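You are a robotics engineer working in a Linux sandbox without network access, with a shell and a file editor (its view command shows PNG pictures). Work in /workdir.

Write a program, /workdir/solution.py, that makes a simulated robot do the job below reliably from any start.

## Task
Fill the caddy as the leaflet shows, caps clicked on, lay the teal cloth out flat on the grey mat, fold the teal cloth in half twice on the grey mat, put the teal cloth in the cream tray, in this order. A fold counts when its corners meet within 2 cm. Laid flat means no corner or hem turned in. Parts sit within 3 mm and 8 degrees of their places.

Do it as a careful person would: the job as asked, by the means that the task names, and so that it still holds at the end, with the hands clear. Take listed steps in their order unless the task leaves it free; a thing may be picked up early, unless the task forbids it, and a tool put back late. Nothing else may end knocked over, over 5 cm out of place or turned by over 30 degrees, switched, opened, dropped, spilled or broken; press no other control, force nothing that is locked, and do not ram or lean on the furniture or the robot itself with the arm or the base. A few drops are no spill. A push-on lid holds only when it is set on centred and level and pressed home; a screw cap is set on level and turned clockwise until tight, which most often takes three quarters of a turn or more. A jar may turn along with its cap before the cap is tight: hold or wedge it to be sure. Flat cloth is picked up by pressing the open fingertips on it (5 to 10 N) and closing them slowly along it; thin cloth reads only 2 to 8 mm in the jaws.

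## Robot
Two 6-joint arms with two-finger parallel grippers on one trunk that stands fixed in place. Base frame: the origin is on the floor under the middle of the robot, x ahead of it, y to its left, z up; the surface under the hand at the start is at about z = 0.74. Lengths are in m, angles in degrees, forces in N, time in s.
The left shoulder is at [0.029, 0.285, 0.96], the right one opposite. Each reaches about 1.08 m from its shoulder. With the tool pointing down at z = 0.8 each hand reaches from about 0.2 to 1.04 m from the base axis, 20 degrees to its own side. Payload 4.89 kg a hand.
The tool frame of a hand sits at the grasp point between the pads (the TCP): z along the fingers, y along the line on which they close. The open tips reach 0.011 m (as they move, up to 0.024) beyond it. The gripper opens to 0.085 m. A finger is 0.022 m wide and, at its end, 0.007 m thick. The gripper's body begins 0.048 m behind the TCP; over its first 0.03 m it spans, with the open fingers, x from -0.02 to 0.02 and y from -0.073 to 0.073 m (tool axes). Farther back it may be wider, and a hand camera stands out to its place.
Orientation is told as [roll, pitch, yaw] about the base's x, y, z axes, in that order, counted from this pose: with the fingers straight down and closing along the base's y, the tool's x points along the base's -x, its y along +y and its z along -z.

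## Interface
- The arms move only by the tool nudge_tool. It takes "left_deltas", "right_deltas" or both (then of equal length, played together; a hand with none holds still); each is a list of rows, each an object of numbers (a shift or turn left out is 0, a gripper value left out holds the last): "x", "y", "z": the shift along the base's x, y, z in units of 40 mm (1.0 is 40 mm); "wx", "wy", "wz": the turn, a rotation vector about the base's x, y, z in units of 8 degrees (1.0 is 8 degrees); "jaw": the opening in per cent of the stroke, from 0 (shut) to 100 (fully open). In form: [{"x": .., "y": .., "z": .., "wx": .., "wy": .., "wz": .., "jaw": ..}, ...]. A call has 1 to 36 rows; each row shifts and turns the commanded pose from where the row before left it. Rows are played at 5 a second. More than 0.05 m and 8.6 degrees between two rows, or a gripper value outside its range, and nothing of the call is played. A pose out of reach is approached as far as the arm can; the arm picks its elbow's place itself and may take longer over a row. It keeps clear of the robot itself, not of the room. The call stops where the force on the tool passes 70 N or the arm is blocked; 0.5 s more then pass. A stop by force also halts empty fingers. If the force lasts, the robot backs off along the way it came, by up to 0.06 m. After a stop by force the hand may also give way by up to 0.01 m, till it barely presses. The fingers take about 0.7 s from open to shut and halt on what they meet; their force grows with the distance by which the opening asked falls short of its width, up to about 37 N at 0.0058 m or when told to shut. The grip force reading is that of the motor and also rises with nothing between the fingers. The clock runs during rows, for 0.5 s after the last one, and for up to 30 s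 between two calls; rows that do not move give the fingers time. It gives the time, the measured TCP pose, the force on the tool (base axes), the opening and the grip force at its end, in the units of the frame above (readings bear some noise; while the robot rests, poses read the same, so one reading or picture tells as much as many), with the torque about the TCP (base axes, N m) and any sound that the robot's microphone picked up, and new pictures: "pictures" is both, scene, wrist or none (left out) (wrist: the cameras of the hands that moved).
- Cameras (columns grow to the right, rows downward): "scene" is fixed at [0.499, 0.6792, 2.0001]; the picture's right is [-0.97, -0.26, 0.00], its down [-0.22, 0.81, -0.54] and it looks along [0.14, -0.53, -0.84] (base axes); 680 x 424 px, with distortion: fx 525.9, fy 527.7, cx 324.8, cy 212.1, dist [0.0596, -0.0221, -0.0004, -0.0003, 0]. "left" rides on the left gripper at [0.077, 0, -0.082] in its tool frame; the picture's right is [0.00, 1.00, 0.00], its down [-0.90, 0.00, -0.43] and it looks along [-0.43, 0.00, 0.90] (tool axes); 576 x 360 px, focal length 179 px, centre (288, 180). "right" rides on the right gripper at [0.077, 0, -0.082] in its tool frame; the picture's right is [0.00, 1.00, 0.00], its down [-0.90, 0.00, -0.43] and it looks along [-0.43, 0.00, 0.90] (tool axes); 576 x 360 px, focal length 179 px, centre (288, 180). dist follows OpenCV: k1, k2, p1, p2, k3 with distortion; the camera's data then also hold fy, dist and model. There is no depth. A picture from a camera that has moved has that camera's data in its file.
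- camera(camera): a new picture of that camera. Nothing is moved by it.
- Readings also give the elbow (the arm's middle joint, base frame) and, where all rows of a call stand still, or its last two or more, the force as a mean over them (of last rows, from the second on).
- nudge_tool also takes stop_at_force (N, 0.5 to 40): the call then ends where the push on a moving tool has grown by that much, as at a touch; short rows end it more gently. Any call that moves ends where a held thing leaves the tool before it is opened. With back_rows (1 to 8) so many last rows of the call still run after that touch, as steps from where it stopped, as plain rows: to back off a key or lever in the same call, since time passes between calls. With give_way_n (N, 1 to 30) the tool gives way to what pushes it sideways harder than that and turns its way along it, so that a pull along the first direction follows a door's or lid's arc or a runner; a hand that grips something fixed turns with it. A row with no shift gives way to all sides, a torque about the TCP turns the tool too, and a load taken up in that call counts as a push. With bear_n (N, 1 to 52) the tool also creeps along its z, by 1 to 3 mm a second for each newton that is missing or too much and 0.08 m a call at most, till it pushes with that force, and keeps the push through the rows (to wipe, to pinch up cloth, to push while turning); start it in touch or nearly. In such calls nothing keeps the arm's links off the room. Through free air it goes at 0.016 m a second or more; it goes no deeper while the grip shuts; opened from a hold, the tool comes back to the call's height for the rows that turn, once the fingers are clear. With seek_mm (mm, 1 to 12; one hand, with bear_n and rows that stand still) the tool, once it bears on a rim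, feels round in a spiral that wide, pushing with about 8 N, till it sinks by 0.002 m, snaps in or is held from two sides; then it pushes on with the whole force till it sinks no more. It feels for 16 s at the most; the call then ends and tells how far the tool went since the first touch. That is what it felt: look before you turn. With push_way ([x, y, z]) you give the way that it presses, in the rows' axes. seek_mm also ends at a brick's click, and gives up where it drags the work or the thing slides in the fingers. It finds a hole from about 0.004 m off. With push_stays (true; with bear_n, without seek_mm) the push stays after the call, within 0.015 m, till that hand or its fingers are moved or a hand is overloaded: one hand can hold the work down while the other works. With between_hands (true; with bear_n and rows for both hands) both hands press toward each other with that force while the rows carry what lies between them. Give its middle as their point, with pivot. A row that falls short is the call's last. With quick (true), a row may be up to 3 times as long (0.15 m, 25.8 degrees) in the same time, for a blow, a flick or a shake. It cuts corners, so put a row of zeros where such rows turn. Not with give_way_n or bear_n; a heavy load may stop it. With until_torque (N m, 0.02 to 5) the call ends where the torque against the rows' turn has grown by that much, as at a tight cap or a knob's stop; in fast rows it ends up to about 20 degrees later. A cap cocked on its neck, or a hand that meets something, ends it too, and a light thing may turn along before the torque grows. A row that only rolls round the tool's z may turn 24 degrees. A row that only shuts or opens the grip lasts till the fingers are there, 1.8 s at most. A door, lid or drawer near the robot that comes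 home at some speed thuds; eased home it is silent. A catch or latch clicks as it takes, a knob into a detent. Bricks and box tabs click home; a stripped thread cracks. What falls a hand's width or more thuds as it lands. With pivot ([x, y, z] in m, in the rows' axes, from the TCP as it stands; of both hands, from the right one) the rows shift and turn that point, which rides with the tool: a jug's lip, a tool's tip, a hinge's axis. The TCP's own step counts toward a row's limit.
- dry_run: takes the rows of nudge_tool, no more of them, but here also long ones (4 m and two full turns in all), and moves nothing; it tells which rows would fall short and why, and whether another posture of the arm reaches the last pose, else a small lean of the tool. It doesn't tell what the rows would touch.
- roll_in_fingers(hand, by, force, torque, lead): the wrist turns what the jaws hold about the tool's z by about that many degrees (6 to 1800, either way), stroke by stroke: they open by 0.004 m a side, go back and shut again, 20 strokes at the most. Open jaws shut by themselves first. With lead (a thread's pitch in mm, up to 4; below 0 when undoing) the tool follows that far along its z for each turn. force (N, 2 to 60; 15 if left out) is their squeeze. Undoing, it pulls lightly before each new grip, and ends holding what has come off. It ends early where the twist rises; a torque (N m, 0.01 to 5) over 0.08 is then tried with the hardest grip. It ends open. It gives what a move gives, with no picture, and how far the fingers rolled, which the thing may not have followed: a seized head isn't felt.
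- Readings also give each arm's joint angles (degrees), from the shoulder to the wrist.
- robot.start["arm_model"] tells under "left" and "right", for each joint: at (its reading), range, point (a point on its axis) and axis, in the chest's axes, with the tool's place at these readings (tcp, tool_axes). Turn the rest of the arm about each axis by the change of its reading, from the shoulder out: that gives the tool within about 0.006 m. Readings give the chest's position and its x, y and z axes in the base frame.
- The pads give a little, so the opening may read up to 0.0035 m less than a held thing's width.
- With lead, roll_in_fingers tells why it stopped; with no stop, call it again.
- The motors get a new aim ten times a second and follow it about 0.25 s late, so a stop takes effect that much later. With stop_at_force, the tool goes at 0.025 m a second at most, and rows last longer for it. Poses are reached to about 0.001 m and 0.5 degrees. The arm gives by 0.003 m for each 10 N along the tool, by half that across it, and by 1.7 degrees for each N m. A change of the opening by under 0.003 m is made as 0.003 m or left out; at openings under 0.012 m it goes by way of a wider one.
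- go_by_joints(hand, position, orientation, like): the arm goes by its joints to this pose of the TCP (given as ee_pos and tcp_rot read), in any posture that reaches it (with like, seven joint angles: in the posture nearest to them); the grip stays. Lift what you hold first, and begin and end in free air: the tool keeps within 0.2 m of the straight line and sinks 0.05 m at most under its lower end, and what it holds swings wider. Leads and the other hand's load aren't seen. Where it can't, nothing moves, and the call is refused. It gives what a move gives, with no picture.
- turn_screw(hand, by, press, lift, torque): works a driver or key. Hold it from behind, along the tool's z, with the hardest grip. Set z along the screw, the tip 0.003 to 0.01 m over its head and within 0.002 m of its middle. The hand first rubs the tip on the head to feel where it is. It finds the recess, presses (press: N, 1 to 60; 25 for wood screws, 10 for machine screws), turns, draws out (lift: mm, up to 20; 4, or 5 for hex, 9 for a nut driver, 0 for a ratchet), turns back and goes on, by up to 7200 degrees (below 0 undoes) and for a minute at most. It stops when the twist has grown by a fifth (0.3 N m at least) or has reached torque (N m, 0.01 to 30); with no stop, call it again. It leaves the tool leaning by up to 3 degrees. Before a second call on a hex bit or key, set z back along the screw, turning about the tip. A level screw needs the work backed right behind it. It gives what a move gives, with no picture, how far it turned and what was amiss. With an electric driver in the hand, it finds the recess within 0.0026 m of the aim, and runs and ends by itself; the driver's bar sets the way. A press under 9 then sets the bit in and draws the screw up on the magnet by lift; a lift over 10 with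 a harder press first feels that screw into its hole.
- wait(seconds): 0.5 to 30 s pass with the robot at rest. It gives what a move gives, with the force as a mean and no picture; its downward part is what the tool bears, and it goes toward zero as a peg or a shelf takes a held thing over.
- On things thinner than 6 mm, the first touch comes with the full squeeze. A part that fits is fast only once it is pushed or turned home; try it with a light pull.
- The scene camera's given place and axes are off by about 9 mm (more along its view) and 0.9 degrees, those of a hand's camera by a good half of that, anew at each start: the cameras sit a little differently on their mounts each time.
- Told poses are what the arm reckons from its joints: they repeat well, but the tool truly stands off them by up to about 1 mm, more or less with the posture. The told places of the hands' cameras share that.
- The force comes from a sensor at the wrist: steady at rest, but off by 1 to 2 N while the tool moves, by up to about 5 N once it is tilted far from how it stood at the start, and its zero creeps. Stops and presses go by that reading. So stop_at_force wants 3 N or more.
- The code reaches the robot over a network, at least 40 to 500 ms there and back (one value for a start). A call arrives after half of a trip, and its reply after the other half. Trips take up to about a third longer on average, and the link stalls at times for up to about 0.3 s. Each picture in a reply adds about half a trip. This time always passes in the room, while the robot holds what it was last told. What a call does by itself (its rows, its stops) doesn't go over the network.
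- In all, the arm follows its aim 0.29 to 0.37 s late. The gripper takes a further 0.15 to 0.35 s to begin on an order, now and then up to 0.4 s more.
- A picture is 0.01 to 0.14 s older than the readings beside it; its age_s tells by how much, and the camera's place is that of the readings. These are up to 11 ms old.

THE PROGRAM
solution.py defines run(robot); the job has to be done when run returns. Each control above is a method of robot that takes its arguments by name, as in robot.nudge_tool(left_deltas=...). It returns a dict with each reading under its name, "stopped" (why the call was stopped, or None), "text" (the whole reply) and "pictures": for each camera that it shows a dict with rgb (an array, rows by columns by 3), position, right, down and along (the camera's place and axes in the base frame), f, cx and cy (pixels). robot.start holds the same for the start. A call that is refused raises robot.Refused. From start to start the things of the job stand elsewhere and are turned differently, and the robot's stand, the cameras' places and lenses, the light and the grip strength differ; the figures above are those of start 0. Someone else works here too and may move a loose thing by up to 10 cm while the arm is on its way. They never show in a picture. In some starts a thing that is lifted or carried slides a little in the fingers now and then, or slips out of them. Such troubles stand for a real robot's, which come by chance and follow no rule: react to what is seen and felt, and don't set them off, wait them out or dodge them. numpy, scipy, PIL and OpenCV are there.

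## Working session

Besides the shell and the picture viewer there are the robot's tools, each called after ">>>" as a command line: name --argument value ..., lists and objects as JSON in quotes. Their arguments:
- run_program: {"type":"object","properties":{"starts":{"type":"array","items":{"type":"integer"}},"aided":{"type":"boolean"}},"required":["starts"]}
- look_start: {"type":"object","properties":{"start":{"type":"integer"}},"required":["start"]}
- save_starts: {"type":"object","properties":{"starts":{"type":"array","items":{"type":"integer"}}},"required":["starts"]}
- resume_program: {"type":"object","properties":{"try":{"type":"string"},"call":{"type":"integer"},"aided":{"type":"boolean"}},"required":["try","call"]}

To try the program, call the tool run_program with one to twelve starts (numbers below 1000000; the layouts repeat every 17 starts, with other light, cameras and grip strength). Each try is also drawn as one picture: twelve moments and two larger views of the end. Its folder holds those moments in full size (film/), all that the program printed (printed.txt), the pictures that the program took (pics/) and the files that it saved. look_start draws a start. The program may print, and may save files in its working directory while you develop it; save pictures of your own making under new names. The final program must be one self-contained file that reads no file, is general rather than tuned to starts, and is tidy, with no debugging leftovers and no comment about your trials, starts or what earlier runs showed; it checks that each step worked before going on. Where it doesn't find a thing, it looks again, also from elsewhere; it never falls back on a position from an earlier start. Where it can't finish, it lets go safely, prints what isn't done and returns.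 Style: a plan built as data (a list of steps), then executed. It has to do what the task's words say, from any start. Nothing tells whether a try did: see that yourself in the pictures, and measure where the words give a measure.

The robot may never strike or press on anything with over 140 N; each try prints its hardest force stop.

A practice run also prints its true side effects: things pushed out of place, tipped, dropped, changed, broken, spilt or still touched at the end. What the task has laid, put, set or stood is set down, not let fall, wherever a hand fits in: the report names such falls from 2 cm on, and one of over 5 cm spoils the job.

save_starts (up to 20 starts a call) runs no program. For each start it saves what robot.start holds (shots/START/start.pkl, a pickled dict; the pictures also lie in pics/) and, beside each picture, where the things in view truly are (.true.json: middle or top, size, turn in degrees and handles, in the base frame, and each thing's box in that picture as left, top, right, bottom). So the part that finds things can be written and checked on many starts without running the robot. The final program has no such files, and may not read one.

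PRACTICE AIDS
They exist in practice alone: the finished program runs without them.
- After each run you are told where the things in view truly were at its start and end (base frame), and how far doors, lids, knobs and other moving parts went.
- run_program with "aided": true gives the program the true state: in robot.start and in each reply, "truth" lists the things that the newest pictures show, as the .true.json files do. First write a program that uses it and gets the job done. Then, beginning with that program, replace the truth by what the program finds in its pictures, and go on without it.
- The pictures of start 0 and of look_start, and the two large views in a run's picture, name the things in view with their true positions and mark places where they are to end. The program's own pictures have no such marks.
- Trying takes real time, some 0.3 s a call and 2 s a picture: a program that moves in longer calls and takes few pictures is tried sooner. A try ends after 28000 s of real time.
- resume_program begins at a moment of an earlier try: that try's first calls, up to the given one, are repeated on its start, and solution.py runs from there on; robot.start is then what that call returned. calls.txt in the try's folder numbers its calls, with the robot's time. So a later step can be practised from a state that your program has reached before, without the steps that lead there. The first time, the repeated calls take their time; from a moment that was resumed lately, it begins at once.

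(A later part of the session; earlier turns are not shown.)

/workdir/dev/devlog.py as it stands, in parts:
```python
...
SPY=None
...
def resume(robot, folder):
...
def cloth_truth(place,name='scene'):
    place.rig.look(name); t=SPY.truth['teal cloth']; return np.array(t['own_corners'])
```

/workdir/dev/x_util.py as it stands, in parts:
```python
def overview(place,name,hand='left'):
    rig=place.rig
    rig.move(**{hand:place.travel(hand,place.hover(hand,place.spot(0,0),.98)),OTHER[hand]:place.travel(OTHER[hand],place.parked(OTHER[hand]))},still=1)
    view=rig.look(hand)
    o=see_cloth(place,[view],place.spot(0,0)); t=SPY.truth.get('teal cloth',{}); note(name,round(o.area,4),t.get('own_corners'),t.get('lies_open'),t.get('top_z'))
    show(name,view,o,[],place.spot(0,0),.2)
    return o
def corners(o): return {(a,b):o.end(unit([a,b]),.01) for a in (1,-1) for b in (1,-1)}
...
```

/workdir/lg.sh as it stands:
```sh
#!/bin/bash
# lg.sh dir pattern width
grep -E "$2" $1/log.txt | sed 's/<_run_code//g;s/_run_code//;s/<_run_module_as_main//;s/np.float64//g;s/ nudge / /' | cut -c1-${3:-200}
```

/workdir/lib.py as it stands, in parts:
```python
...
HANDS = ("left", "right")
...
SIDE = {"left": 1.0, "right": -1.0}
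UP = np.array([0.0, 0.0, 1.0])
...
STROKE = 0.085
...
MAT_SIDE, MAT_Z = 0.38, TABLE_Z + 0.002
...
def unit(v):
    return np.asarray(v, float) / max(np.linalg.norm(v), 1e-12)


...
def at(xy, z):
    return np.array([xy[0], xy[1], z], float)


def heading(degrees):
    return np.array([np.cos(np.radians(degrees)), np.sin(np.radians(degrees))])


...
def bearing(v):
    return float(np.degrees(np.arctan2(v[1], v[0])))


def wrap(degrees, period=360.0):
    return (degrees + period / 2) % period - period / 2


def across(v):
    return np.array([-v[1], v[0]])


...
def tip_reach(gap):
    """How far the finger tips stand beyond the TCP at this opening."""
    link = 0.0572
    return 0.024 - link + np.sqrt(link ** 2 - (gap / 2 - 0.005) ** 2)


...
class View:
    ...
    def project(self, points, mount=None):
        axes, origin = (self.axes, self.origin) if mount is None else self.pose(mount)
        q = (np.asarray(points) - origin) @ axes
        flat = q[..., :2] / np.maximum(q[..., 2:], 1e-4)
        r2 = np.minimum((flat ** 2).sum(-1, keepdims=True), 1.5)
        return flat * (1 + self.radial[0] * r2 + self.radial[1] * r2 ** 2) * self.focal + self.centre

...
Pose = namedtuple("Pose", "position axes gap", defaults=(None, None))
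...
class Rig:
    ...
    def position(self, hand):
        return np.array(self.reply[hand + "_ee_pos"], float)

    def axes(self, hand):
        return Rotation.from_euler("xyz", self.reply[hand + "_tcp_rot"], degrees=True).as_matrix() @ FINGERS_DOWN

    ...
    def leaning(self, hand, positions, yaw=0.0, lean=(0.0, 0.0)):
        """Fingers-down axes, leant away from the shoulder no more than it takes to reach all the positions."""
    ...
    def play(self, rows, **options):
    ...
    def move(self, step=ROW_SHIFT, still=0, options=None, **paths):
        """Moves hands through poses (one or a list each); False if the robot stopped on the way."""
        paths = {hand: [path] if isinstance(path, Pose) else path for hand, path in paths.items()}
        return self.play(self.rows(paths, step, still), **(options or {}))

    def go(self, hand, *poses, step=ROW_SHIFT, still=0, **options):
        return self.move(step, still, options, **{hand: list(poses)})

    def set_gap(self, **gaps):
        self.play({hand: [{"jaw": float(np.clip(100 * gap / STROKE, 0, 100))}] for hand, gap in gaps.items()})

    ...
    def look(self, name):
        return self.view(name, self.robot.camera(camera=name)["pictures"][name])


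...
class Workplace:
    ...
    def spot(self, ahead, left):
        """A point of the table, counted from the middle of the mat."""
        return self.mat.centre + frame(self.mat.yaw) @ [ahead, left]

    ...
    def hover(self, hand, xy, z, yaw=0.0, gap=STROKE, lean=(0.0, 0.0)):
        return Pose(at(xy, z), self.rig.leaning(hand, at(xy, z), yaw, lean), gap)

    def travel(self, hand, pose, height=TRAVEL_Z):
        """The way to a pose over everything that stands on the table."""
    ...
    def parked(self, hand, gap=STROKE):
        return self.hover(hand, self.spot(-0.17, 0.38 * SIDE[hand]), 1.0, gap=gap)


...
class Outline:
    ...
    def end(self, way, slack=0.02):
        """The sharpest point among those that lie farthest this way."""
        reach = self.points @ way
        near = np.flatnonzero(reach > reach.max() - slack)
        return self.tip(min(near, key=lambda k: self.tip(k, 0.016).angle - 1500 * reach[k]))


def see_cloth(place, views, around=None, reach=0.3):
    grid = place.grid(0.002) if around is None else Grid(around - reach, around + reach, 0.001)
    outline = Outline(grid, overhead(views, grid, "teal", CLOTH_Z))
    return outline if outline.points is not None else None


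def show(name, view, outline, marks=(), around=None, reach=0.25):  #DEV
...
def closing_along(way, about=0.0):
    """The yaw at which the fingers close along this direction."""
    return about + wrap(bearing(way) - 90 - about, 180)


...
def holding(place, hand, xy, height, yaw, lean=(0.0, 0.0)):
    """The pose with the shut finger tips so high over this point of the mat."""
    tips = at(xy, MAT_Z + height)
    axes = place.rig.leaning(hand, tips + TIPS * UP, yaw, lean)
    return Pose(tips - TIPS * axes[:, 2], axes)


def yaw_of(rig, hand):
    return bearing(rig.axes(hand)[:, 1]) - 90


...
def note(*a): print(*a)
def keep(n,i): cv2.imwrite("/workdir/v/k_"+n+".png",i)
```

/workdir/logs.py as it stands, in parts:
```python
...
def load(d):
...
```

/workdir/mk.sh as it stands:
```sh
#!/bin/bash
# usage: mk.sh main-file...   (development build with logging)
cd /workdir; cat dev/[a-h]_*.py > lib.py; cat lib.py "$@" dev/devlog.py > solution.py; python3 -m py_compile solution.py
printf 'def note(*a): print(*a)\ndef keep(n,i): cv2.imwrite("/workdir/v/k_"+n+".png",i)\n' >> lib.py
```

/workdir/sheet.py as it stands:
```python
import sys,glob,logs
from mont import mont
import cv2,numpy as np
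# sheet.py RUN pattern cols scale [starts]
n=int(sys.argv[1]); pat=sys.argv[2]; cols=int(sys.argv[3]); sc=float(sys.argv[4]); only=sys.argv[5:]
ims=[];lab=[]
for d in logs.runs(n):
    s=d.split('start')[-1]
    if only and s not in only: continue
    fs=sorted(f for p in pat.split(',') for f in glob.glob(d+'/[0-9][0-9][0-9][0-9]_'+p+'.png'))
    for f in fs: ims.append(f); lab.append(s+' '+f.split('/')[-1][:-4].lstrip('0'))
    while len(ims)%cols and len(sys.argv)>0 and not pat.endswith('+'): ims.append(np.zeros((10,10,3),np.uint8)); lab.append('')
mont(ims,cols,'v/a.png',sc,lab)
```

View /workdir/start0/pics/000_scene.png

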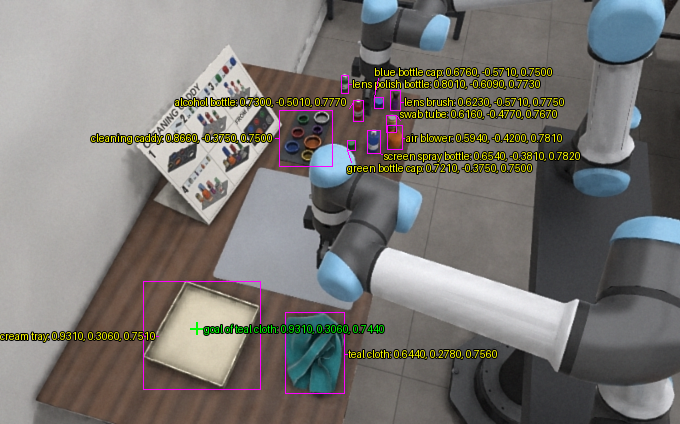

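```bash
cd /workdir; python3 - <<'E'
import json
t=json.load(open('shots/7/pics/000_scene.true.json'))
t=t if isinstance(t,list) else t.get('things',t)
for x in t:
    if 'cloth' in x['name'] or 'tray' in x['name'] or 'mat' in x['name']: print(x)
E
./lg.sh runs/009_start7 "cloth" 200 | tail -2
cat > dev/x_c7.py <<'E'
def slide(place,spots,yaws,shift,gap=STROKE,force=4,step=.008):
    rig=place.rig; axes={h:rig.leaning(h,[at(spots[h],.76),at(spots[h]+shift,.8)],yaws[h]) for h in spots}
    def tips(z): return {h:Pose(at(spots[h],z)-tip_reach(gap)*axes[h][:,2],axes[h],gap) for h in spots}
    rig.move(**{h:place.travel(h,p,.86) for h,p in tips(.8).items()})
    rig.move(.015,still=1,**tips(MAT_Z+.004))
    rig.play({h:[{}]*5 for h in spots},bear_n=force,push_way=[0,0,-1])
    rig.move(step,1,dict(bear_n=force,push_way=[0,0,-1]),**{h:Pose(rig.position(h)+at(shift,0)) for h in spots})
    rig.move(.02,**{h:Pose(rig.position(h)+.08*UP) for h in spots})
def run(robot):
    place=resume(robot,'008_start7'); rig=place.rig
    o=overview(place,'before','right'); c=corners(o)
    for way,d in ((1,.07),(-1,.07)):
        rig.move(**{h:place.travel(h,place.hover(h,place.spot(0.0,.17*SIDE[h]),.9)) for h in HANDS})
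        side=unit(c[way,1].xy-c[way,-1].xy); out=across(side)*-way
        spots={h:c[way,int(SIDE[h])].xy-out*.018-side*SIDE[h]*.058 for h in HANDS}
        slide(place,spots,{h:closing_along(side) for h in HANDS},out*d)
        o=overview(place,'laid'); c=corners(o)
E
./mk.sh dev/x_util.py dev/x_c7.py
```

```text
{'name': 'teal cloth', 'centre': [0.618, 0.364, 0.759], 'corners': [[0.577, 0.454, 0.775], [0.598, 0.269, 0.746], [0.699, 0.296, 0.752], [0.667, 0.437, 0.786]], 'top_z': 0.792, 'own_corners': [[0.577, 0.454, 0.775], [0.615, 0.402, 0.741], [0.693, 0.324, 0.741], [0.624, 0.435, 0.76]], 'lies_open': 0.24, 'box': [178, 319, 258, 409]}
{'name': 'grey mat', 'top': [0.733, 0.065, 0.742], 'size': [0.38, 0.38], 'yaw': -90.0}
{'name': 'cream tray', 'top': [0.875, 0.391, 0.744], 'size': [0.2, 0.2], 'yaw': -86.0}
{'name': 'cream tray', 'centre': [0.875, 0.391, 0.751], 'size': [0.21, 0.21, 0.022], 'yaw': -86.0, 'tilt': 0, 'foot_top_z': [0.74, 0.762], 'box': [63, 215, 205, 324]}
      cloth [[0.598, 0.198, 0.768], [0.808, 0.224, 0.748], [0.841, -0.062, 0.743], [0.621, -0.056, 0.745]] 0.81 0.78
      cloth [[0.598, 0.198, 0.768], [0.808, 0.224, 0.748], [0.841, -0.062, 0.743], [0.621, -0.056, 0.745]] 0.81 0.78
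```

>>> resume_program --try "runs/009_start7" --call 102 --aided true

```text
start 7: the program ran to its end; ended at 247 s after 19 calls; force stops 0; side effects: none; picture: runs/017_start7/film.png
truly, at the start (base frame, m): screen spray bottle middle [0.615, -0.355, 0.782], turned -11.0 degrees; alcohol bottle middle [0.666, -0.18, 0.777], turned 173.0 degrees; lens polish bottle middle [0.626, -0.241, 0.773], turned 179.0 degrees; swab tube middle [0.533, -0.264, 0.767], turned -130.0 degrees; air blower middle [0.706, -0.242, 0.781], turned 11.0 degrees; lens brush middle [0.672, -0.407, 0.775], turned -35.0 degrees; cleaning putty pot middle [0.598, -0.175, 0.761], turned -55.0 degrees; blue bottle cap middle [0.645, -0.292, 0.75], turned -116.0 degrees; red bottle cap middle [0.551, -0.386, 0.75], turned -134.0 degrees; green bottle cap middle [0.707, -0.36, 0.75], turned 160.0 degrees; teal cloth middle [0.618, 0.364, 0.759], its own corners [[0.577, 0.454, 0.775], [0.615, 0.402, 0.741], [0.693, 0.324, 0.741], [0.624, 0.435, 0.76]], 24% lying open; grey mat top [0.733, 0.065, 0.742], turned -90.0 degrees; cream tray top [0.875, 0.391, 0.744], turned -86.0 degrees; cleaning caddy middle [0.816, -0.275, 0.75], turned -90.0 degrees; cream tray middle [0.875, 0.391, 0.751], turned -86.0 degrees
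truly, at the end (base frame, m): screen spray bottle middle [0.615, -0.355, 0.782], turned -11.0 degrees; alcohol bottle middle [0.669, -0.167, 0.777], turned 169.0 degrees; lens polish bottle middle [0.626, -0.241, 0.773], turned 179.0 degrees; swab tube middle [0.533, -0.264, 0.767], turned -130.0 degrees; air blower middle [0.706, -0.242, 0.781], turned 11.0 degrees; lens brush middle [0.672, -0.407, 0.775], turned -35.0 degrees; cleaning putty pot middle [0.598, -0.175, 0.761], turned -55.0 degrees; blue bottle cap middle [0.645, -0.292, 0.75], turned -116.0 degrees; red bottle cap middle [0.551, -0.386, 0.75], turned -134.0 degrees; green bottle cap middle [0.707, -0.36, 0.75], turned 160.0 degrees; teal cloth middle [0.699, 0.051, 0.744], its own corners [[0.588, 0.177, 0.75], [0.816, 0.212, 0.747], [0.855, -0.081, 0.743], [0.624, -0.076, 0.744]], 85% lying open; grey mat top [0.733, 0.065, 0.742], turned -90.0 degrees; cream tray top [0.875, 0.391, 0.744], turned -86.0 degrees; cleaning caddy middle [0.816, -0.275, 0.75], turned -90.0 degrees; leaflet middle [1.044, -0.098, 0.873], turned -100.0 degrees; cream tray middle [0.875, 0.391, 0.751], turned -86.0 degrees
real 46
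```

```bash
cd /workdir; ./lg.sh runs/017_start7 "^#|slide" 260; python3 sheet.py 17 'before,laid' 3 1.0
```

```text
# 0 Square(centre=array([0.7325, 0.0662]), yaw=(0.15242709922118702)) (array([-0.2338, -0.6103]), array([0.4605, 0.5802])) [array([-0.0002, -0.003 , -0.0066, -0.2537,  0.4484, -0.1966]), array([-0.0029, -0.0008, -0.0049, -0.0662,  0.1687,  0.2351])]
# 3 before 0.071 [[0.598, 0.198, 0.768], [0.808, 0.224, 0.748], [0.841, -0.062, 0.743], [0.621, -0.056, 0.745]] 0.81 0.78
5 219.6 slide  L [0.7938, 0.1662, 0.81] [-0.2, 0.1, 5.5] F[0.2, -0.2, 0.9] g0.0853 0.1 R [0.8107, -0.0073, 0.8094] [2.0, -4.5, 5.8] F[0.0, 0.0, 0.4] g0.0849 0.0 
6 221.3 slide  L [0.7952, 0.1661, 0.7565] [0.2, -0.2, 5.5] F[-0.3, 0.3, 1.1] g0.0853 0.0 R [0.8111, -0.0074, 0.7565] [1.9, -4.4, 5.4] F[0.1, -0.4, 1.1] g0.0849 0.2 
7 223.1 slide  L [0.7953, 0.1659, 0.754] [0.1, -0.3, 5.5] F[-0.17, 0.2, 2.76] g0.0853 0.7 R [0.8111, -0.0073, 0.756] [1.7, -4.5, 5.4] F[-0.45, -0.28, 3.26] g0.0853 1.5 
8 225.8 slide  L [0.8636, 0.1725, 0.7539] [0.0, -0.1, 5.4] F[-2.7, 0.4, 3.5] g0.0853 0.2 R [0.8797, 0.0003, 0.755] [1.7, -4.4, 5.2] F[-3.6, -0.5, 4.2] g0.0856 1.6 
9 227.4 slide  L [0.8642, 0.1731, 0.8321] [0.2, -0.2, 5.5] F[0.6, 0.0, 0.2] g0.0853 0.1 R [0.8803, -0.0002, 0.8329] [1.9, -4.6, 5.4] F[-0.1, -0.3, -0.3] g0.0849 0.0 
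# 11 laid 0.0724 [[0.637, 0.185, 0.768], [0.851, 0.229, 0.747], [0.905, -0.051, 0.743], [0.687, -0.071, 0.745]] 0.82 0.779
13 236.1 slide  L [0.6362, 0.1366, 0.8096] [0.1, -0.3, 10.3] F[0.2, 0.3, 0.4] g0.0853 0.0 R [0.6667, -0.031, 0.8104] [0.2, 0.0, 10.4] F[-0.4, 0.2, 0.4] g0.0849 0.1 
14 237.8 slide  L [0.6354, 0.1371, 0.7558] [-0.1, 0.2, 10.3] F[-0.4, -0.3, 1.4] g0.0853 0.1 R [0.6679, -0.0312, 0.756] [-0.3, -0.2, 10.5] F[0.2, 0.7, 1.8] g0.0849 0.2 
15 239.6 slide  L [0.6356, 0.1372, 0.7548] [0.0, 0.2, 10.3] F[-0.58, -0.41, 2.78] g0.0853 0.2 R [0.6678, -0.0315, 0.7554] [-0.3, -0.2, 10.5] F[0.42, 0.86, 2.9] g0.0853 1.0 
16 242.3 slide  L [0.5679, 0.1247, 0.7536] [0.0, 0.0, 10.2] F[2.7, 0.0, 3.8] g0.0853 0.2 R [0.5993, -0.0442, 0.7548] [-0.4, -0.3, 10.5] F[1.6, 1.2, 3.4] g0.0853 1.2 
17 243.9 slide  L [0.5668, 0.1248, 0.8319] [-0.2, 0.2, 10.3] F[-0.2, 0.0, -0.6] g0.0853 0.1 R [0.5986, -0.0441, 0.8332] [-0.2, -0.2, 10.4] F[-0.3, -0.2, 0.2] g0.0849 0.0 
# 19 laid 0.0747 [[0.588, 0.177, 0.75], [0.816, 0.212, 0.747], [0.855, -0.081, 0.743], [0.624, -0.076, 0.744]] 0.85 0.762
```

View /workdir/v/a.png

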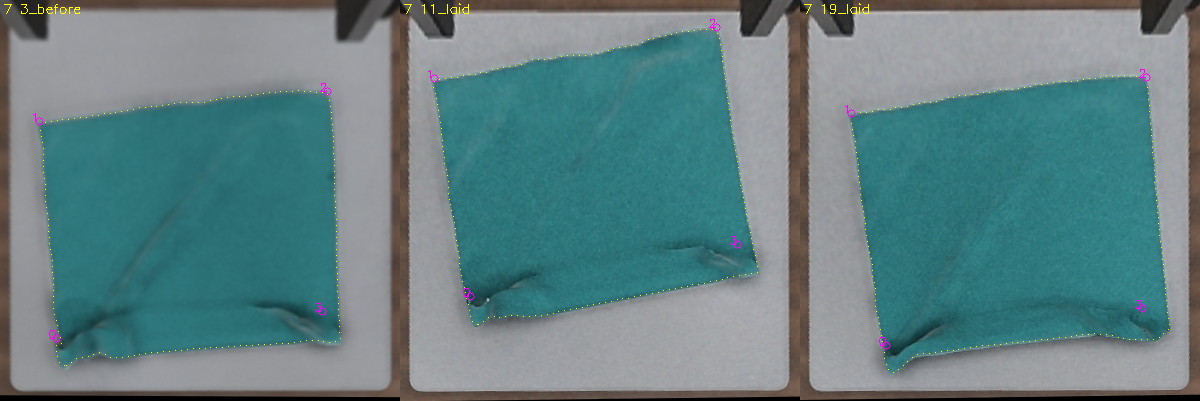

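```bash
cd /workdir; tail -32 runs/009_start7/calls.txt | cut -c1-150; ./lg.sh runs/009_start7 "^[0-9]" 200 | tail -14; cat dev/x_c2.py
```

```text
71 152.0 s nudge_tool
72 153.6 s nudge_tool
73 155.2 s nudge_tool
74 157.9 s nudge_tool
75 158.1 s camera
76 159.9 s wait
77 161.2 s nudge_tool
78 161.4 s camera
79 162.8 s nudge_tool
80 164.0 s nudge_tool
81 164.2 s camera
82 167.3 s nudge_tool
83 168.8 s nudge_tool
84 170.6 s nudge_tool
85 180.1 s nudge_tool
86 181.7 s nudge_tool
87 185.0 s nudge_tool
88 186.6 s nudge_tool
89 188.1 s nudge_tool
90 189.7 s nudge_tool
91 191.2 s nudge_tool
92 191.4 s camera
93 194.0 s nudge_tool
94 195.4 s nudge_tool
95 199.1 s nudge_tool
96 200.7 s nudge_tool
97 200.8 s camera
98 203.3 s nudge_tool
99 204.9 s nudge_tool
100 207.6 s nudge_tool
101 211.4 s nudge_tool
102 211.5 s camera
14 188.1   L [0.7325, 0.1707, 1.1056] [0.0, 0.5, -3.1] F[-0.16, -0.11, 0.05] g0.0028 35.2 R [0.7325, -0.0388, 1.106] [-0.1, 0.0, 79.5] F[-0.19, 0.2, 0.32] g0.0025 4.7 stops so far: 1, the hardest at 9
15 189.7   L [0.7322, 0.1759, 1.1053] [-0.3, 0.1, -3.1] F[-0.15, -0.49, 0.23] g0.0028 35.0 R [0.7333, -0.0435, 1.1059] [0.4, -0.3, 79.5] F[-0.4, 0.65, 0.3] g0.0025 5.2 stops so far: 1, the hardest at 
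16 191.2   L [0.7319, 0.1811, 1.1064] [0.0, -0.2, -3.1] F[-0.13, -2.3, 0.43] g0.0028 34.6 R [0.732, -0.0486, 1.1058] [-0.1, -0.3, 79.5] F[0.06, 2.87, -0.01] g0.0025 4.9 stops so far: 1, the hardest at
17  camer  scene 
18 194.0   L [0.8623, 0.1768, 1.0658] [0.1, -0.2, -3.1] F[-0.44, 0.12, 0.72] g0.0028 34.2 R [0.8592, -0.0455, 1.0652] [-7.9, -5.1, 80.2] F[0.01, -0.69, -0.02] g0.0025 4.8 stops so far: 1, the hardest 
19 195.4   L [0.8619, 0.1766, 1.0264] [0.2, 0.0, -3.1] F[-0.5, -0.1, 0.0] g0.0028 34.8 R [0.8595, -0.0454, 1.0259] [-8.3, -5.9, 79.7] F[-0.1, -0.3, -0.1] g0.0025 4.9 stops so far: 1, the hardest at 97
20 199.1   L [0.6518, 0.1764, 0.8162] [0.2, 0.0, -3.1] F[-0.1, 0.2, 0.9] g0.0028 34.3 R [0.6527, -0.0435, 0.8159] [0.1, -0.1, 78.9] F[-0.1, 0.2, 0.4] g0.0025 5.0 stops so far: 1, the hardest at 97 N
21 200.7   L [0.5932, 0.1762, 0.7764] [-0.2, -0.1, -3.0] F[2.6, 0.0, 4.0] g0.0028 35.1 R [0.5932, -0.0445, 0.7777] [0.0, -0.2, 78.9] F[1.0, 0.7, 5.1] g0.0028 6.0 stops so far: 1, the hardest at 97 N
22  camer  scene 
23 203.3 set_gap<release  L [0.5931, 0.1758, 0.7773] [-0.2, -0.2, -3.0] F[0.86, -0.04, 0.62] g0.04 0.0 R [0.5929, -0.0442, 0.7783] [0.2, -0.1, 78.9] F[0.17, 0.08, 0.48] g0.0403 0.1 stops so far: 1, th
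24 204.9 release  L [0.5924, 0.1764, 0.855] [-0.3, 0.4, -3.0] F[-0.1, 0.5, -0.1] g0.04 0.1 R [0.5926, -0.0448, 0.8553] [0.1, -0.1, 78.9] F[-0.2, 0.5, 0.1] g0.0403 0.1 stops so far: 1, the hardest at 9
25 207.6   L [0.561, 0.4458, 0.9997] [0.1, -0.3, -0.4] F[-0.3, 0.3, 0.6] g0.0853 0.0 stops so far: 1, the hardest at 97 N
26 211.4 look_from<look_over  R [0.7327, 0.0663, 0.9791] [-0.5, 0.0, 0.1] F[-0.3, 0.5, 0.3] g0.0849 0.0 stops so far: 1, the hardest at 97 N
27  camer look_from<look_over right 
def run(robot):
    place=resume(robot,'008_start7'); rig=place.rig
    view=look_over(place,'right',place.spot(0,0),.93)
    o=see_cloth(place,[view],place.spot(-.05,0)); tip=o.end(np.array([1.,0])); note(tip)
    rig.go('left',holding(place,'left',place.spot(-.14,.24),.05,yaw_of(rig,'left')))
    view=look_over(place,'right',place.spot(-.02,0),.9)
    o=see_cloth(place,[view],place.spot(-.05,0)); tip=o.end(unit([1.,-.5])); note(tip)
    show('triangle',view,o,[tip.xy],place.spot(-.05,0))
    note('gap',pinch(place,'right',tip.xy+.028*tip.inward,closing_along(tip.inward),gap=.028))
    def both(x,h,w): return {hd:holding(place,hd,place.spot(x,w/2*SIDE[hd]),h,yaw_of(rig,hd)) for hd in HANDS}
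    w=.2
    rig.move(**both(0.0,.34,w),still=3); note(rig.force('left'),rig.force('right'))
    for ww in np.arange(w,.3,.01):
        rig.move(**both(0.0,.34,ww),still=3); f=rig.force('right')[1]-rig.force('left')[1]; note('stretch',ww,f,rig.gap('left'),rig.gap('right'))
        if f>2: break
    rig.look('scene')
    ww-=.01
    rig.move(.025,**both(0.13,.30,ww),still=3); rig.move(.02,**both(0.13,.26,ww)); rig.move(.02,**both(-.08,.05,ww));rig.move(.02,**both(-.14,.01,ww))
    rig.look('scene')
    release(place,'right','left')
    rig.go('left',*place.travel('left',place.parked('left')))
    view=look_over(place,'right',place.spot(-.04,0),.98)
    o=see_cloth(place,[view],place.spot(0,0)); note(o.area)
    show('flat',view,o,[],place.spot(0,0))
```

```bash
cd /workdir; cat >> dev/x_util.py <<'E'
def slide(place,spots,yaws,shift,gap=STROKE,force=4,step=.008):
    rig=place.rig; axes={h:rig.leaning(h,[at(spots[h],.76),at(spots[h]+shift,.8)],yaws[h]) for h in spots}
    def tips(z): return {h:Pose(at(spots[h],z)-tip_reach(gap)*axes[h][:,2],axes[h],gap) for h in spots}
    rig.move(**{h:place.travel(h,p,.86) for h,p in tips(.8).items()})
    rig.move(.015,still=1,**tips(MAT_Z+.004))
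    rig.play({h:[{}]*5 for h in spots},bear_n=force,push_way=[0,0,-1])
    rig.move(step,1,dict(bear_n=force,push_way=[0,0,-1]),**{h:Pose(rig.position(h)+at(shift,0)) for h in spots})
    rig.move(.02,**{h:Pose(rig.position(h)+.08*UP) for h in spots})
E
cat > dev/x_c7.py <<'E'
def run(robot):
    place=resume(robot,'008_start7'); rig=place.rig
    def both(x,h,w=.22): return {hd:holding(place,hd,place.spot(x,w/2*SIDE[hd]),h,yaw_of(rig,hd)) for hd in HANDS}
    rig.move(.02,**both(-.28,.02)); rig.move(.02,**both(-.285,-.02))
    rig.set_gap(left=.05,right=.05)
    rig.move(.02,**{h:Pose(rig.position(h)+[-.02,0,.1]) for h in HANDS})
    keep('scene',rig.look('scene').raw[...,::-1].astype(np.uint8)[100:400,200:500])
    o=overview(place,'before','right'); c=corners(o)
    for way,d in ((1,.17),):
        rig.move(**{h:place.travel(h,place.hover(h,place.spot(0.0,.17*SIDE[h]),.9)) for h in HANDS})
        side=unit(c[way,1].xy-c[way,-1].xy); out=across(side)*-way
        spots={h:c[way,int(SIDE[h])].xy-out*.018-side*SIDE[h]*.058 for h in HANDS}
        slide(place,spots,{h:closing_along(side) for h in HANDS},np.array([d,0]),force=7)
        o=overview(place,'laid'); c=corners(o)
E
./mk.sh dev/x_util.py dev/x_c7.py
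```

```text
(no output)
```

>>> resume_program --try "runs/009_start7" --call 95 --aided true

```text
start 7: the program ran to its end; ended at 232 s after 16 calls; force stops 0; side effects: none; picture: runs/018_start7/film.png
truly, at the start (base frame, m): screen spray bottle middle [0.615, -0.355, 0.782], turned -11.0 degrees; alcohol bottle middle [0.666, -0.18, 0.777], turned 173.0 degrees; lens polish bottle middle [0.626, -0.241, 0.773], turned 179.0 degrees; swab tube middle [0.533, -0.264, 0.767], turned -130.0 degrees; air blower middle [0.706, -0.242, 0.781], turned 11.0 degrees; lens brush middle [0.672, -0.407, 0.775], turned -35.0 degrees; cleaning putty pot middle [0.598, -0.175, 0.761], turned -55.0 degrees; blue bottle cap middle [0.645, -0.292, 0.75], turned -116.0 degrees; red bottle cap middle [0.551, -0.386, 0.75], turned -134.0 degrees; green bottle cap middle [0.707, -0.36, 0.75], turned 160.0 degrees; teal cloth middle [0.618, 0.364, 0.759], its own corners [[0.577, 0.454, 0.775], [0.615, 0.402, 0.741], [0.693, 0.324, 0.741], [0.624, 0.435, 0.76]], 24% lying open; grey mat top [0.733, 0.065, 0.742], turned -90.0 degrees; cream tray top [0.875, 0.391, 0.744], turned -86.0 degrees; cleaning caddy middle [0.816, -0.275, 0.75], turned -90.0 degrees; cream tray middle [0.875, 0.391, 0.751], turned -86.0 degrees
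truly, at the end (base frame, m): screen spray bottle middle [0.615, -0.355, 0.782], turned -11.0 degrees; alcohol bottle middle [0.669, -0.167, 0.777], turned 169.0 degrees; lens polish bottle middle [0.626, -0.241, 0.773], turned 179.0 degrees; swab tube middle [0.533, -0.264, 0.767], turned -130.0 degrees; air blower middle [0.706, -0.242, 0.781], turned 11.0 degrees; lens brush middle [0.672, -0.407, 0.775], turned -35.0 degrees; cleaning putty pot middle [0.598, -0.175, 0.761], turned -55.0 degrees; blue bottle cap middle [0.645, -0.292, 0.75], turned -116.0 degrees; red bottle cap middle [0.551, -0.386, 0.75], turned -134.0 degrees; green bottle cap middle [0.707, -0.36, 0.75], turned 160.0 degrees; teal cloth middle [0.666, 0.053, 0.744], its own corners [[0.487, 0.144, 0.753], [0.749, 0.231, 0.746], [0.85, -0.046, 0.743], [0.573, -0.112, 0.765]], 96% lying open; grey mat top [0.733, 0.065, 0.742], turned -90.0 degrees; cream tray top [0.875, 0.391, 0.744], turned -86.0 degrees; cleaning caddy middle [0.816, -0.275, 0.75], turned -90.0 degrees; leaflet middle [1.044, -0.098, 0.873], turned -100.0 degrees; cream tray middle [0.875, 0.391, 0.751], turned -86.0 degrees
real 51
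```

```bash
cd /workdir; ./lg.sh runs/018_start7 "^#|slide" 200; python3 sheet.py 18 'scene,before,laid' 3 1.0
```

```text
# 0 Square(centre=array([0.7325, 0.0662]), yaw=(0.15242709922118702)) (array([-0.2338, -0.6103]), array([0.4605, 0.5802])) [array([-0.0002, -0.003 , -0.0066, -0.2537,  0.4484, -0.1966]), array([-0.002
# 8 before 0.0367 [[0.483, 0.198, 0.603], [0.639, 0.235, 0.748], [0.683, -0.05, 0.743], [0.48, -0.071, 0.642]] 0.62 0.75
10 217.6 slide  L [0.6287, 0.1764, 0.8099] [0.1, -0.3, 7.7] F[-0.9, -0.4, 0.8] g0.0853 0.1 R [0.6524, 0.0055, 0.8103] [0.0, 0.1, 7.9] F[-0.2, 0.8, 0.4] g0.0853 0.0 
11 219.3 slide  L [0.6287, 0.1764, 0.7564] [-0.2, 0.1, 8.2] F[0.0, 0.2, 0.9] g0.0853 0.0 R [0.6525, 0.0046, 0.7551] [0.0, 0.1, 8.4] F[0.1, 0.0, 0.6] g0.0853 0.1 
12 221.1 slide  L [0.629, 0.1764, 0.7541] [0.0, 0.0, 8.2] F[-0.5, -0.33, 4.98] g0.0856 0.6 R [0.6525, 0.0049, 0.7539] [0.0, -0.1, 8.3] F[-1.23, -0.61, 6.1] g0.0856 0.4 
13 226.4 slide  L [0.7975, 0.1768, 0.7526] [-0.3, 0.1, 8.2] F[-4.1, 0.8, 6.4] g0.0859 1.9 R [0.8209, 0.0055, 0.7536] [0.1, 0.0, 8.5] F[-6.3, 0.3, 8.2] g0.0856 0.7 
14 228.0 slide  L [0.798, 0.1769, 0.8301] [-0.2, 0.0, 8.2] F[0.2, -0.1, 0.6] g0.0853 0.0 R [0.8214, 0.005, 0.8294] [0.0, 0.0, 8.4] F[0.1, -0.4, 0.1] g0.0853 0.0 
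# 16 laid 0.0798 [[0.487, 0.144, 0.753], [0.749, 0.231, 0.746], [0.85, -0.046, 0.743], [0.573, -0.112, 0.765]] 0.96 0.765
```

View /workdir/v/a.png

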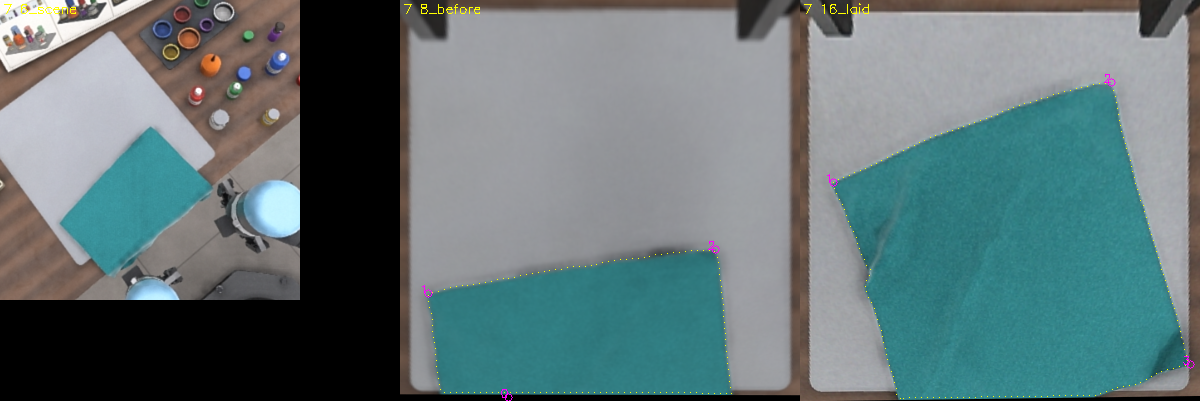

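```bash
cd /workdir; cat > dev/x_c7.py <<'E'
def run(robot):
    place=resume(robot,'008_start7'); rig=place.rig
    c=cloth_truth(place)[:,:2]
    for force,step,gap,along in ((7,.008,.05,0),(3,.008,.05,0),(14,.008,.05,0),(7,.003,.05,0),(7,.008,.05,1)):
        side=unit(c[1]-c[2]); out=-across(side); note(out)
        spots={'left':c[1]-out*(.03+along*.015)-side*.05,'right':c[2]-out*(.03+along*.015)+side*.05}
        shift={'left':np.array([.03,0]),'right':np.array([.0,-0.0])}
        slide(place,spots,{h:closing_along(out if along else side,-90*SIDE[h]*along) for h in HANDS},np.array([.022,0.0]),gap,force,step)
        n=cloth_truth(place)[:,:2]; note(force,step,along,(n-c).ravel()); c=n
    overview(place,'laid')
E
./mk.sh dev/x_util.py dev/x_c7.py; tail -1 runs/018_start7/calls.txt
```

```text
111 232.0 s camera
```

>>> resume_program --try "runs/018_start7" --call 111 --aided true

```text
start 7: the program ran to its end; ended at 283 s after 34 calls; force stops 0; side effects: none; picture: runs/019_start7/film.png
truly, at the start (base frame, m): screen spray bottle middle [0.615, -0.355, 0.782], turned -11.0 degrees; alcohol bottle middle [0.666, -0.18, 0.777], turned 173.0 degrees; lens polish bottle middle [0.626, -0.241, 0.773], turned 179.0 degrees; swab tube middle [0.533, -0.264, 0.767], turned -130.0 degrees; air blower middle [0.706, -0.242, 0.781], turned 11.0 degrees; lens brush middle [0.672, -0.407, 0.775], turned -35.0 degrees; cleaning putty pot middle [0.598, -0.175, 0.761], turned -55.0 degrees; blue bottle cap middle [0.645, -0.292, 0.75], turned -116.0 degrees; red bottle cap middle [0.551, -0.386, 0.75], turned -134.0 degrees; green bottle cap middle [0.707, -0.36, 0.75], turned 160.0 degrees; teal cloth middle [0.618, 0.364, 0.759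], its own corners [[0.577, 0.454, 0.775], [0.615, 0.402, 0.741], [0.693, 0.324, 0.741], [0.624, 0.435, 0.76]], 24% lying open; grey mat top [0.733, 0.065, 0.742], turned -90.0 degrees; cream tray top [0.875, 0.391, 0.744], turned -86.0 degrees; cleaning caddy middle [0.816, -0.275, 0.75], turned -90.0 degrees; cream tray middle [0.875, 0.391, 0.751], turned -86.0 degrees
truly, at the end (base frame, m): screen spray bottle middle [0.615, -0.355, 0.782], turned -11.0 degrees; alcohol bottle middle [0.669, -0.167, 0.777], turned 169.0 degrees; lens polish bottle middle [0.626, -0.241, 0.773], turned 179.0 degrees; swab tube middle [0.533, -0.264, 0.767], turned -130.0 degrees; air blower middle [0.706, -0.242, 0.781], turned 11.0 degrees; cleaning putty pot middle [0.598, -0.175, 0.761], turned -55.0 degrees; blue bottle cap middle [0.645, -0.292, 0.75], turned -116.0 degrees; green bottle cap middle [0.707, -0.36, 0.75], turned 160.0 degrees; teal cloth middle [0.739, 0.053, 0.744], its own corners [[0.556, 0.141, 0.755], [0.83, 0.23, 0.747], [0.926, -0.038, 0.742], [0.652, -0.116, 0.765]], 97% lying open; grey mat top [0.733, 0.065, 0.742], turned -90.0 degrees; leaflet middle [1.044, -0.098, 0.873], turned -100.0 degrees; cream tray middle [0.875, 0.391, 0.751], turned -86.0 degrees; cleaning caddy middle [0.816, -0.275, 0.75], turned -90.0 degrees
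real 64
```

```bash
cd /workdir; ./lg.sh runs/019_start7 "^#" 200; ./lg.sh runs/019_start7 "slide" 200 | sed -n '4~5p'; python3 sheet.py 19 'laid' 1 1.0
```

```text
# 0 Square(centre=array([0.7325, 0.0662]), yaw=(0.15242709922118702)) (array([-0.2338, -0.6103]), array([0.4605, 0.5802])) [array([-0.0002, -0.003 , -0.0066, -0.2537,  0.4484, -0.1966]), array([-0.002
# 2 [0.9395 0.3426]
# 8 7 0.008 0 [ 0.014 -0.004  0.02   0.     0.019  0.004  0.021 -0.006]
# 8 [0.939 0.344]
# 14 3 0.008 0 [ 0.008 -0.003  0.007  0.001  0.012  0.001  0.011 -0.001]
# 14 [0.9333 0.359 ]
# 20 14 0.008 0 [ 0.016 -0.004  0.02  -0.001  0.014  0.002  0.018  0.001]
# 20 [0.9389 0.3443]
# 26 7 0.003 0 [0.013 0.006 0.015 0.    0.014 0.001 0.011 0.   ]
# 26 [0.9396 0.3423]
# 32 7 0.008 1 [ 0.018  0.002  0.019 -0.001  0.017  0.     0.018  0.002]
# 34 laid 0.0733 [[0.556, 0.141, 0.755], [0.83, 0.23, 0.747], [0.926, -0.038, 0.742], [0.652, -0.116, 0.765]] 0.97 0.765
6 244.1 slide  L [0.7582, 0.1732, 0.7636] [0.3, 0.4, 20.2] F[-5.3, 0.2, 8.1] g0.0508 2.2 R [0.8251, -0.0087, 0.7634] [0.0, 0.3, 19.9] F[-6.4, -0.4, 8.2] g0.0508 1.9 
12 251.9 slide  L [0.7789, 0.1745, 0.7641] [0.0, -0.3, 20.1] F[-1.9, -1.0, 3.9] g0.0505 0.9 R [0.8442, -0.0063, 0.764] [0.0, 0.3, 19.9] F[-3.4, 0.7, 3.5] g0.0505 0.1 
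18 261.0 slide  L [0.7862, 0.1737, 0.7633] [0.5, -0.1, 21.3] F[-8.6, -1.5, 12.0] g0.0505 2.4 R [0.854, -0.0042, 0.7634] [0.4, -0.2, 21.6] F[-10.4, -0.2, 14.4] g0.0515 3.8 
24 269.6 slide  L [0.8062, 0.1739, 0.7639] [0.0, 0.2, 20.6] F[-6.1, -0.6, 7.7] g0.0499 2.0 R [0.8701, -0.0013, 0.7637] [0.5, 0.2, 19.8] F[-5.7, 0.0, 7.6] g0.0505 1.7 
30 280.0 slide  L [0.8064, 0.169, 0.7637] [0.0, 0.2, -70.4] F[-5.9, -0.8, 7.0] g0.0508 2.3 R [0.8692, -0.006, 0.7636] [0.0, 0.0, 110.1] F[-6.1, -0.9, 7.8] g0.0508 2.4 
```

View /workdir/v/a.png

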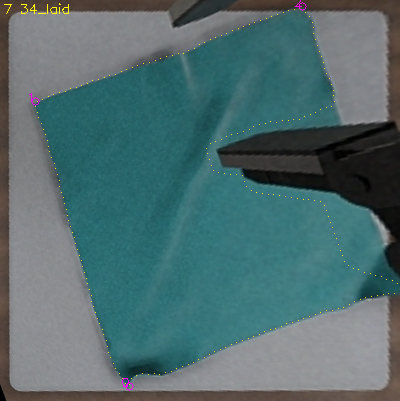

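```bash
cd /workdir; cat > dev/x_util.py <<'E'
def overview(place,name,hand='left'):
    rig=place.rig
    rig.move(**{h:place.travel(h,place.parked(h)) for h in HANDS})
    rig.go(hand,place.hover(hand,place.spot(0,0),.98),still=1)
    view=rig.look(hand)
    o=see_cloth(place,[view],place.spot(0,0)); t=SPY.truth.get('teal cloth',{}); note(name,round(o.area,4),t.get('own_corners'),t.get('lies_open'),t.get('top_z'))
    show(name,view,o,[],place.spot(0,0),.2)
    rig.go(hand,place.hover(hand,place.spot(-.05,.2*SIDE[hand]),.95))
    return o
def truth(): return np.array(SPY.truth['teal cloth']['own_corners'])[:,:2]
def corners(o): return {(a,b):o.end(unit([a,b]),.01) for a in (1,-1) for b in (1,-1)}
def handpics(place,name):
    ims=[np.clip(place.rig.look(h).raw[90:290,188:388,::-1],0,255).astype(np.uint8) for h in HANDS]
    keep(name,np.vstack([cv2.resize(i,(400,400))[100:300] for i in ims]))
def scenepic(place,name,z=.8):
    v=place.rig.look('scene'); u,w=v.project(at(place.spot(0,0),z)).astype(int)
    keep(name,cv2.resize(np.clip(v.raw[max(w-80,0):w+80,u-80:u+80,::-1],0,255).astype(np.uint8),(400,400),interpolation=cv2.INTER_CUBIC))
def pinch2(place,spots,yaws,gap,force=8,leans=None):
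    rig=place.rig; axes={h:rig.leaning(h,[at(spots[h],.76),at(spots[h],.82)],yaws[h],leans[h] if leans else (0,0)) for h in spots}
    def tips(z): return {h:Pose(at(spots[h],z)-tip_reach(gap)*axes[h][:,2]+.011*abs(axes[h][2,0])*UP,axes[h],gap) for h in spots}
    rig.move(**{h:place.travel(h,p,.86) for h,p in tips(.8).items()})
    rig.move(.015,still=1,**tips(MAT_Z+.005))
    rig.play({h:[{}]*5 for h in spots},bear_n=force,push_way=[0,0,-1])
    closing = [{"jaw": float(100 * g / STROKE)} for g in np.linspace(gap, 0, 8)[1:]]
    rig.play({h:closing+[{}]*2 for h in spots},bear_n=force,push_way=[0,0,-1])
    rig.move(.006,still=2,**{h:Pose(rig.position(h)+.015*UP,gap=0.0) for h in spots})
    note('gaps',[rig.gap(h) for h in spots])
def slide(place,spots,yaws,shift,gap=STROKE,force=4,step=.008):
    rig=place.rig; axes={h:rig.leaning(h,[at(spots[h],.76),at(spots[h]+shift,.8)],yaws[h]) for h in spots}
    def tips(z): return {h:Pose(at(spots[h],z)-tip_reach(gap)*axes[h][:,2],axes[h],gap) for h in spots}
    rig.move(**{h:place.travel(h,p,.86) for h,p in tips(.8).items()})
    rig.move(.015,still=1,**tips(MAT_Z+.004))
    rig.play({h:[{}]*5 for h in spots},bear_n=force,push_way=[0,0,-1])
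    rig.move(step,1,dict(bear_n=force,push_way=[0,0,-1]),**{h:Pose(rig.position(h)+at(shift,0)) for h in spots})
    rig.move(.02,**{h:Pose(rig.position(h)+.08*UP) for h in spots})
def pair(place,mid,ang,w,h,splay=0.0,tilt=0.0,hands=HANDS):
    """both hands, left at mid + w/2 * heading(ang+90); closing along heading(ang)"""
    side=heading(ang+90)
    return {hd:holding(place,hd,mid+side*w/2*SIDE[hd],h,ang-90*SIDE[hd],-side*SIDE[hd]*splay+tilt*heading(ang)) for hd in hands}
E
cat > dev/x_f1.py <<'E'
def run(robot):
    place=resume(robot,'008_start7'); rig=place.rig
    c=cloth_truth(place)[:,:2]
    rig.move(**{h:place.travel(h,place.hover(h,place.spot(-.05,.2*SIDE[h]),.92)) for h in HANDS})
    side=unit(c[1]-c[2]); out=-across(side); ang=bearing(out)
    mid=(c[1]+c[2])/2-out*.146; w=.25
    pinch2(place,{h:mid+side*w/2*SIDE[h] for h in HANDS},{h:ang-90*SIDE[h] for h in HANDS},.04)
    rig.move(.02,**pair(place,mid,ang,w,.17),still=2); scenepic(place,'hang')
    ang=50; way=heading(ang); end=place.spot(0,0)-way*.065
    rig.move(.02,**pair(place,end+way*.16,ang,w,.16),still=2)
    rig.move(.015,**pair(place,end+way*.015,ang,w,.03,tilt=20)); rig.move(.01,**pair(place,end,ang,w,.008,tilt=30),still=1)
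    scenepic(place,'down')
    rig.set_gap(left=.025,right=.025)
    rig.move(.015,**{h:Pose(rig.position(h)-.06*rig.axes(h)[:,2]) for h in HANDS})
    overview(place,'fold')
E
./mk.sh dev/x_util.py dev/x_f1.py; tail -1 runs/019_start7/calls.txt
```

```text
145 283.3 s camera
```

>>> resume_program --try "runs/019_start7" --call 145 --aided true

```text
start 7: the program ran to its end; ended at 324 s after 20 calls; force stops 0; side effects: none; picture: runs/020_start7/film.png
truly, at the start (base frame, m): screen spray bottle middle [0.615, -0.355, 0.782], turned -11.0 degrees; alcohol bottle middle [0.666, -0.18, 0.777], turned 173.0 degrees; lens polish bottle middle [0.626, -0.241, 0.773], turned 179.0 degrees; swab tube middle [0.533, -0.264, 0.767], turned -130.0 degrees; air blower middle [0.706, -0.242, 0.781], turned 11.0 degrees; lens brush middle [0.672, -0.407, 0.775], turned -35.0 degrees; cleaning putty pot middle [0.598, -0.175, 0.761], turned -55.0 degrees; blue bottle cap middle [0.645, -0.292, 0.75], turned -116.0 degrees; red bottle cap middle [0.551, -0.386, 0.75], turned -134.0 degrees; green bottle cap middle [0.707, -0.36, 0.75], turned 160.0 degrees; teal cloth middle [0.618, 0.364, 0.759], its own corners [[0.577, 0.454, 0.775], [0.615, 0.402, 0.741], [0.693, 0.324, 0.741], [0.624, 0.435, 0.76]], 24% lying open; grey mat top [0.733, 0.065, 0.742], turned -90.0 degrees; cream tray top [0.875, 0.391, 0.744], turned -86.0 degrees; cleaning caddy middle [0.816, -0.275, 0.75], turned -90.0 degrees; cream tray middle [0.875, 0.391, 0.751], turned -86.0 degrees
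truly, at the end (base frame, m): screen spray bottle middle [0.615, -0.355, 0.782], turned -11.0 degrees; alcohol bottle middle [0.669, -0.167, 0.777], turned 169.0 degrees; lens polish bottle middle [0.626, -0.241, 0.773], turned 179.0 degrees; swab tube middle [0.533, -0.264, 0.767], turned -130.0 degrees; air blower middle [0.706, -0.242, 0.781], turned 11.0 degrees; lens brush middle [0.672, -0.407, 0.775], turned -35.0 degrees; cleaning putty pot middle [0.598, -0.175, 0.761], turned -55.0 degrees; blue bottle cap middle [0.645, -0.292, 0.75], turned -116.0 degrees; red bottle cap middle [0.551, -0.386, 0.75], turned -134.0 degrees; green bottle cap middle [0.707, -0.36, 0.75], turned 160.0 degrees; teal cloth middle [0.727, 0.069, 0.747], its own corners [[0.653, 0.201, 0.743], [0.657, 0.207, 0.77], [0.883, 0.024, 0.746], [0.868, 0.024, 0.743]], 50% lying open; grey mat top [0.733, 0.065, 0.742], turned -90.0 degrees; cream tray top [0.875, 0.391, 0.744], turned -86.0 degrees; cream tray middle [0.875, 0.391, 0.751], turned -86.0 degrees; cleaning caddy middle [0.816, -0.275, 0.75], turned -90.0 degrees
real 60
```

```bash
cd /workdir; ./lg.sh runs/020_start7 "^# [1-9]|stop|reach" 200; python3 sheet.py 20 'hang,down,fold' 3 1.0
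```

```text
3 287.6   L [0.7237, 0.2342, 0.9234] [0.1, 0.2, -23.1] F[-0.2, -1.1, -0.2] g0.0853 0.1 R [0.8677, -0.0088, 0.9162] [-0.8, 0.0, 110.1] F[-0.1, 0.2, -0.1] g0.0496 0.0 right hand out of reach, approached
# 8 gaps [0.0019, 0.0025]
# 19 fold 0.0457 [[0.653, 0.201, 0.743], [0.657, 0.207, 0.77], [0.883, 0.024, 0.746], [0.868, 0.024, 0.743]] 0.5 0.77
```

View /workdir/v/a.png

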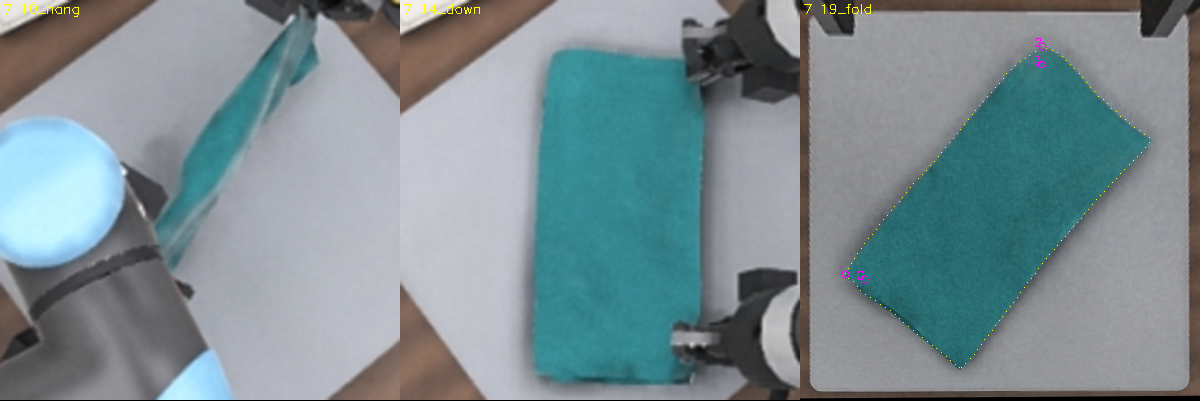

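```bash
cd /workdir; cat > dev/x_f2.py <<'E'
def run(robot):
    place=resume(robot,'008_start7'); rig=place.rig
    o=overview(place,'before')
    (cx,cy),(a,b),ang=cv2.minAreaRect((o.points*1000).astype(np.float32)); mid=np.array([cx,cy])/1000
    if a<b: a,b,ang=b,a,ang+90
    ang=wrap(ang,180); note(mid,a,b,ang); w=b/1000-.04; side=heading(ang+90); S=20
    rig.move(**{h:place.travel(h,place.hover(h,mid+side*.15*SIDE[h],.92,ang-90*SIDE[h])) for h in HANDS})
    pinch2(place,{h:mid+side*w/2*SIDE[h] for h in HANDS},{h:ang-90*SIDE[h] for h in HANDS},.046,8,{h:-side*SIDE[h]*S for h in HANDS})
    rig.move(.02,**pair(place,mid,ang,w,.17,S),still=2); scenepic(place,'hang')
    ang=0; way=heading(ang); end=place.spot(0,0)-way*.1
    rig.move(.02,**pair(place,end+way*.16,ang,w,.16,S),still=2)
    rig.move(.015,**pair(place,end+way*.015,ang,w,.03,S,20)); rig.move(.01,**pair(place,end,ang,w,.012,S,30),still=1)
    scenepic(place,'down')
    rig.set_gap(left=.03,right=.03)
    rig.move(.015,**{h:Pose(rig.position(h)-.06*rig.axes(h)[:,2]) for h in HANDS})
    overview(place,'fold')
E
./mk.sh dev/x_util.py dev/x_f2.py; tail -1 runs/020_start7/calls.txt
```

```text
165 324.4 s nudge_tool
```

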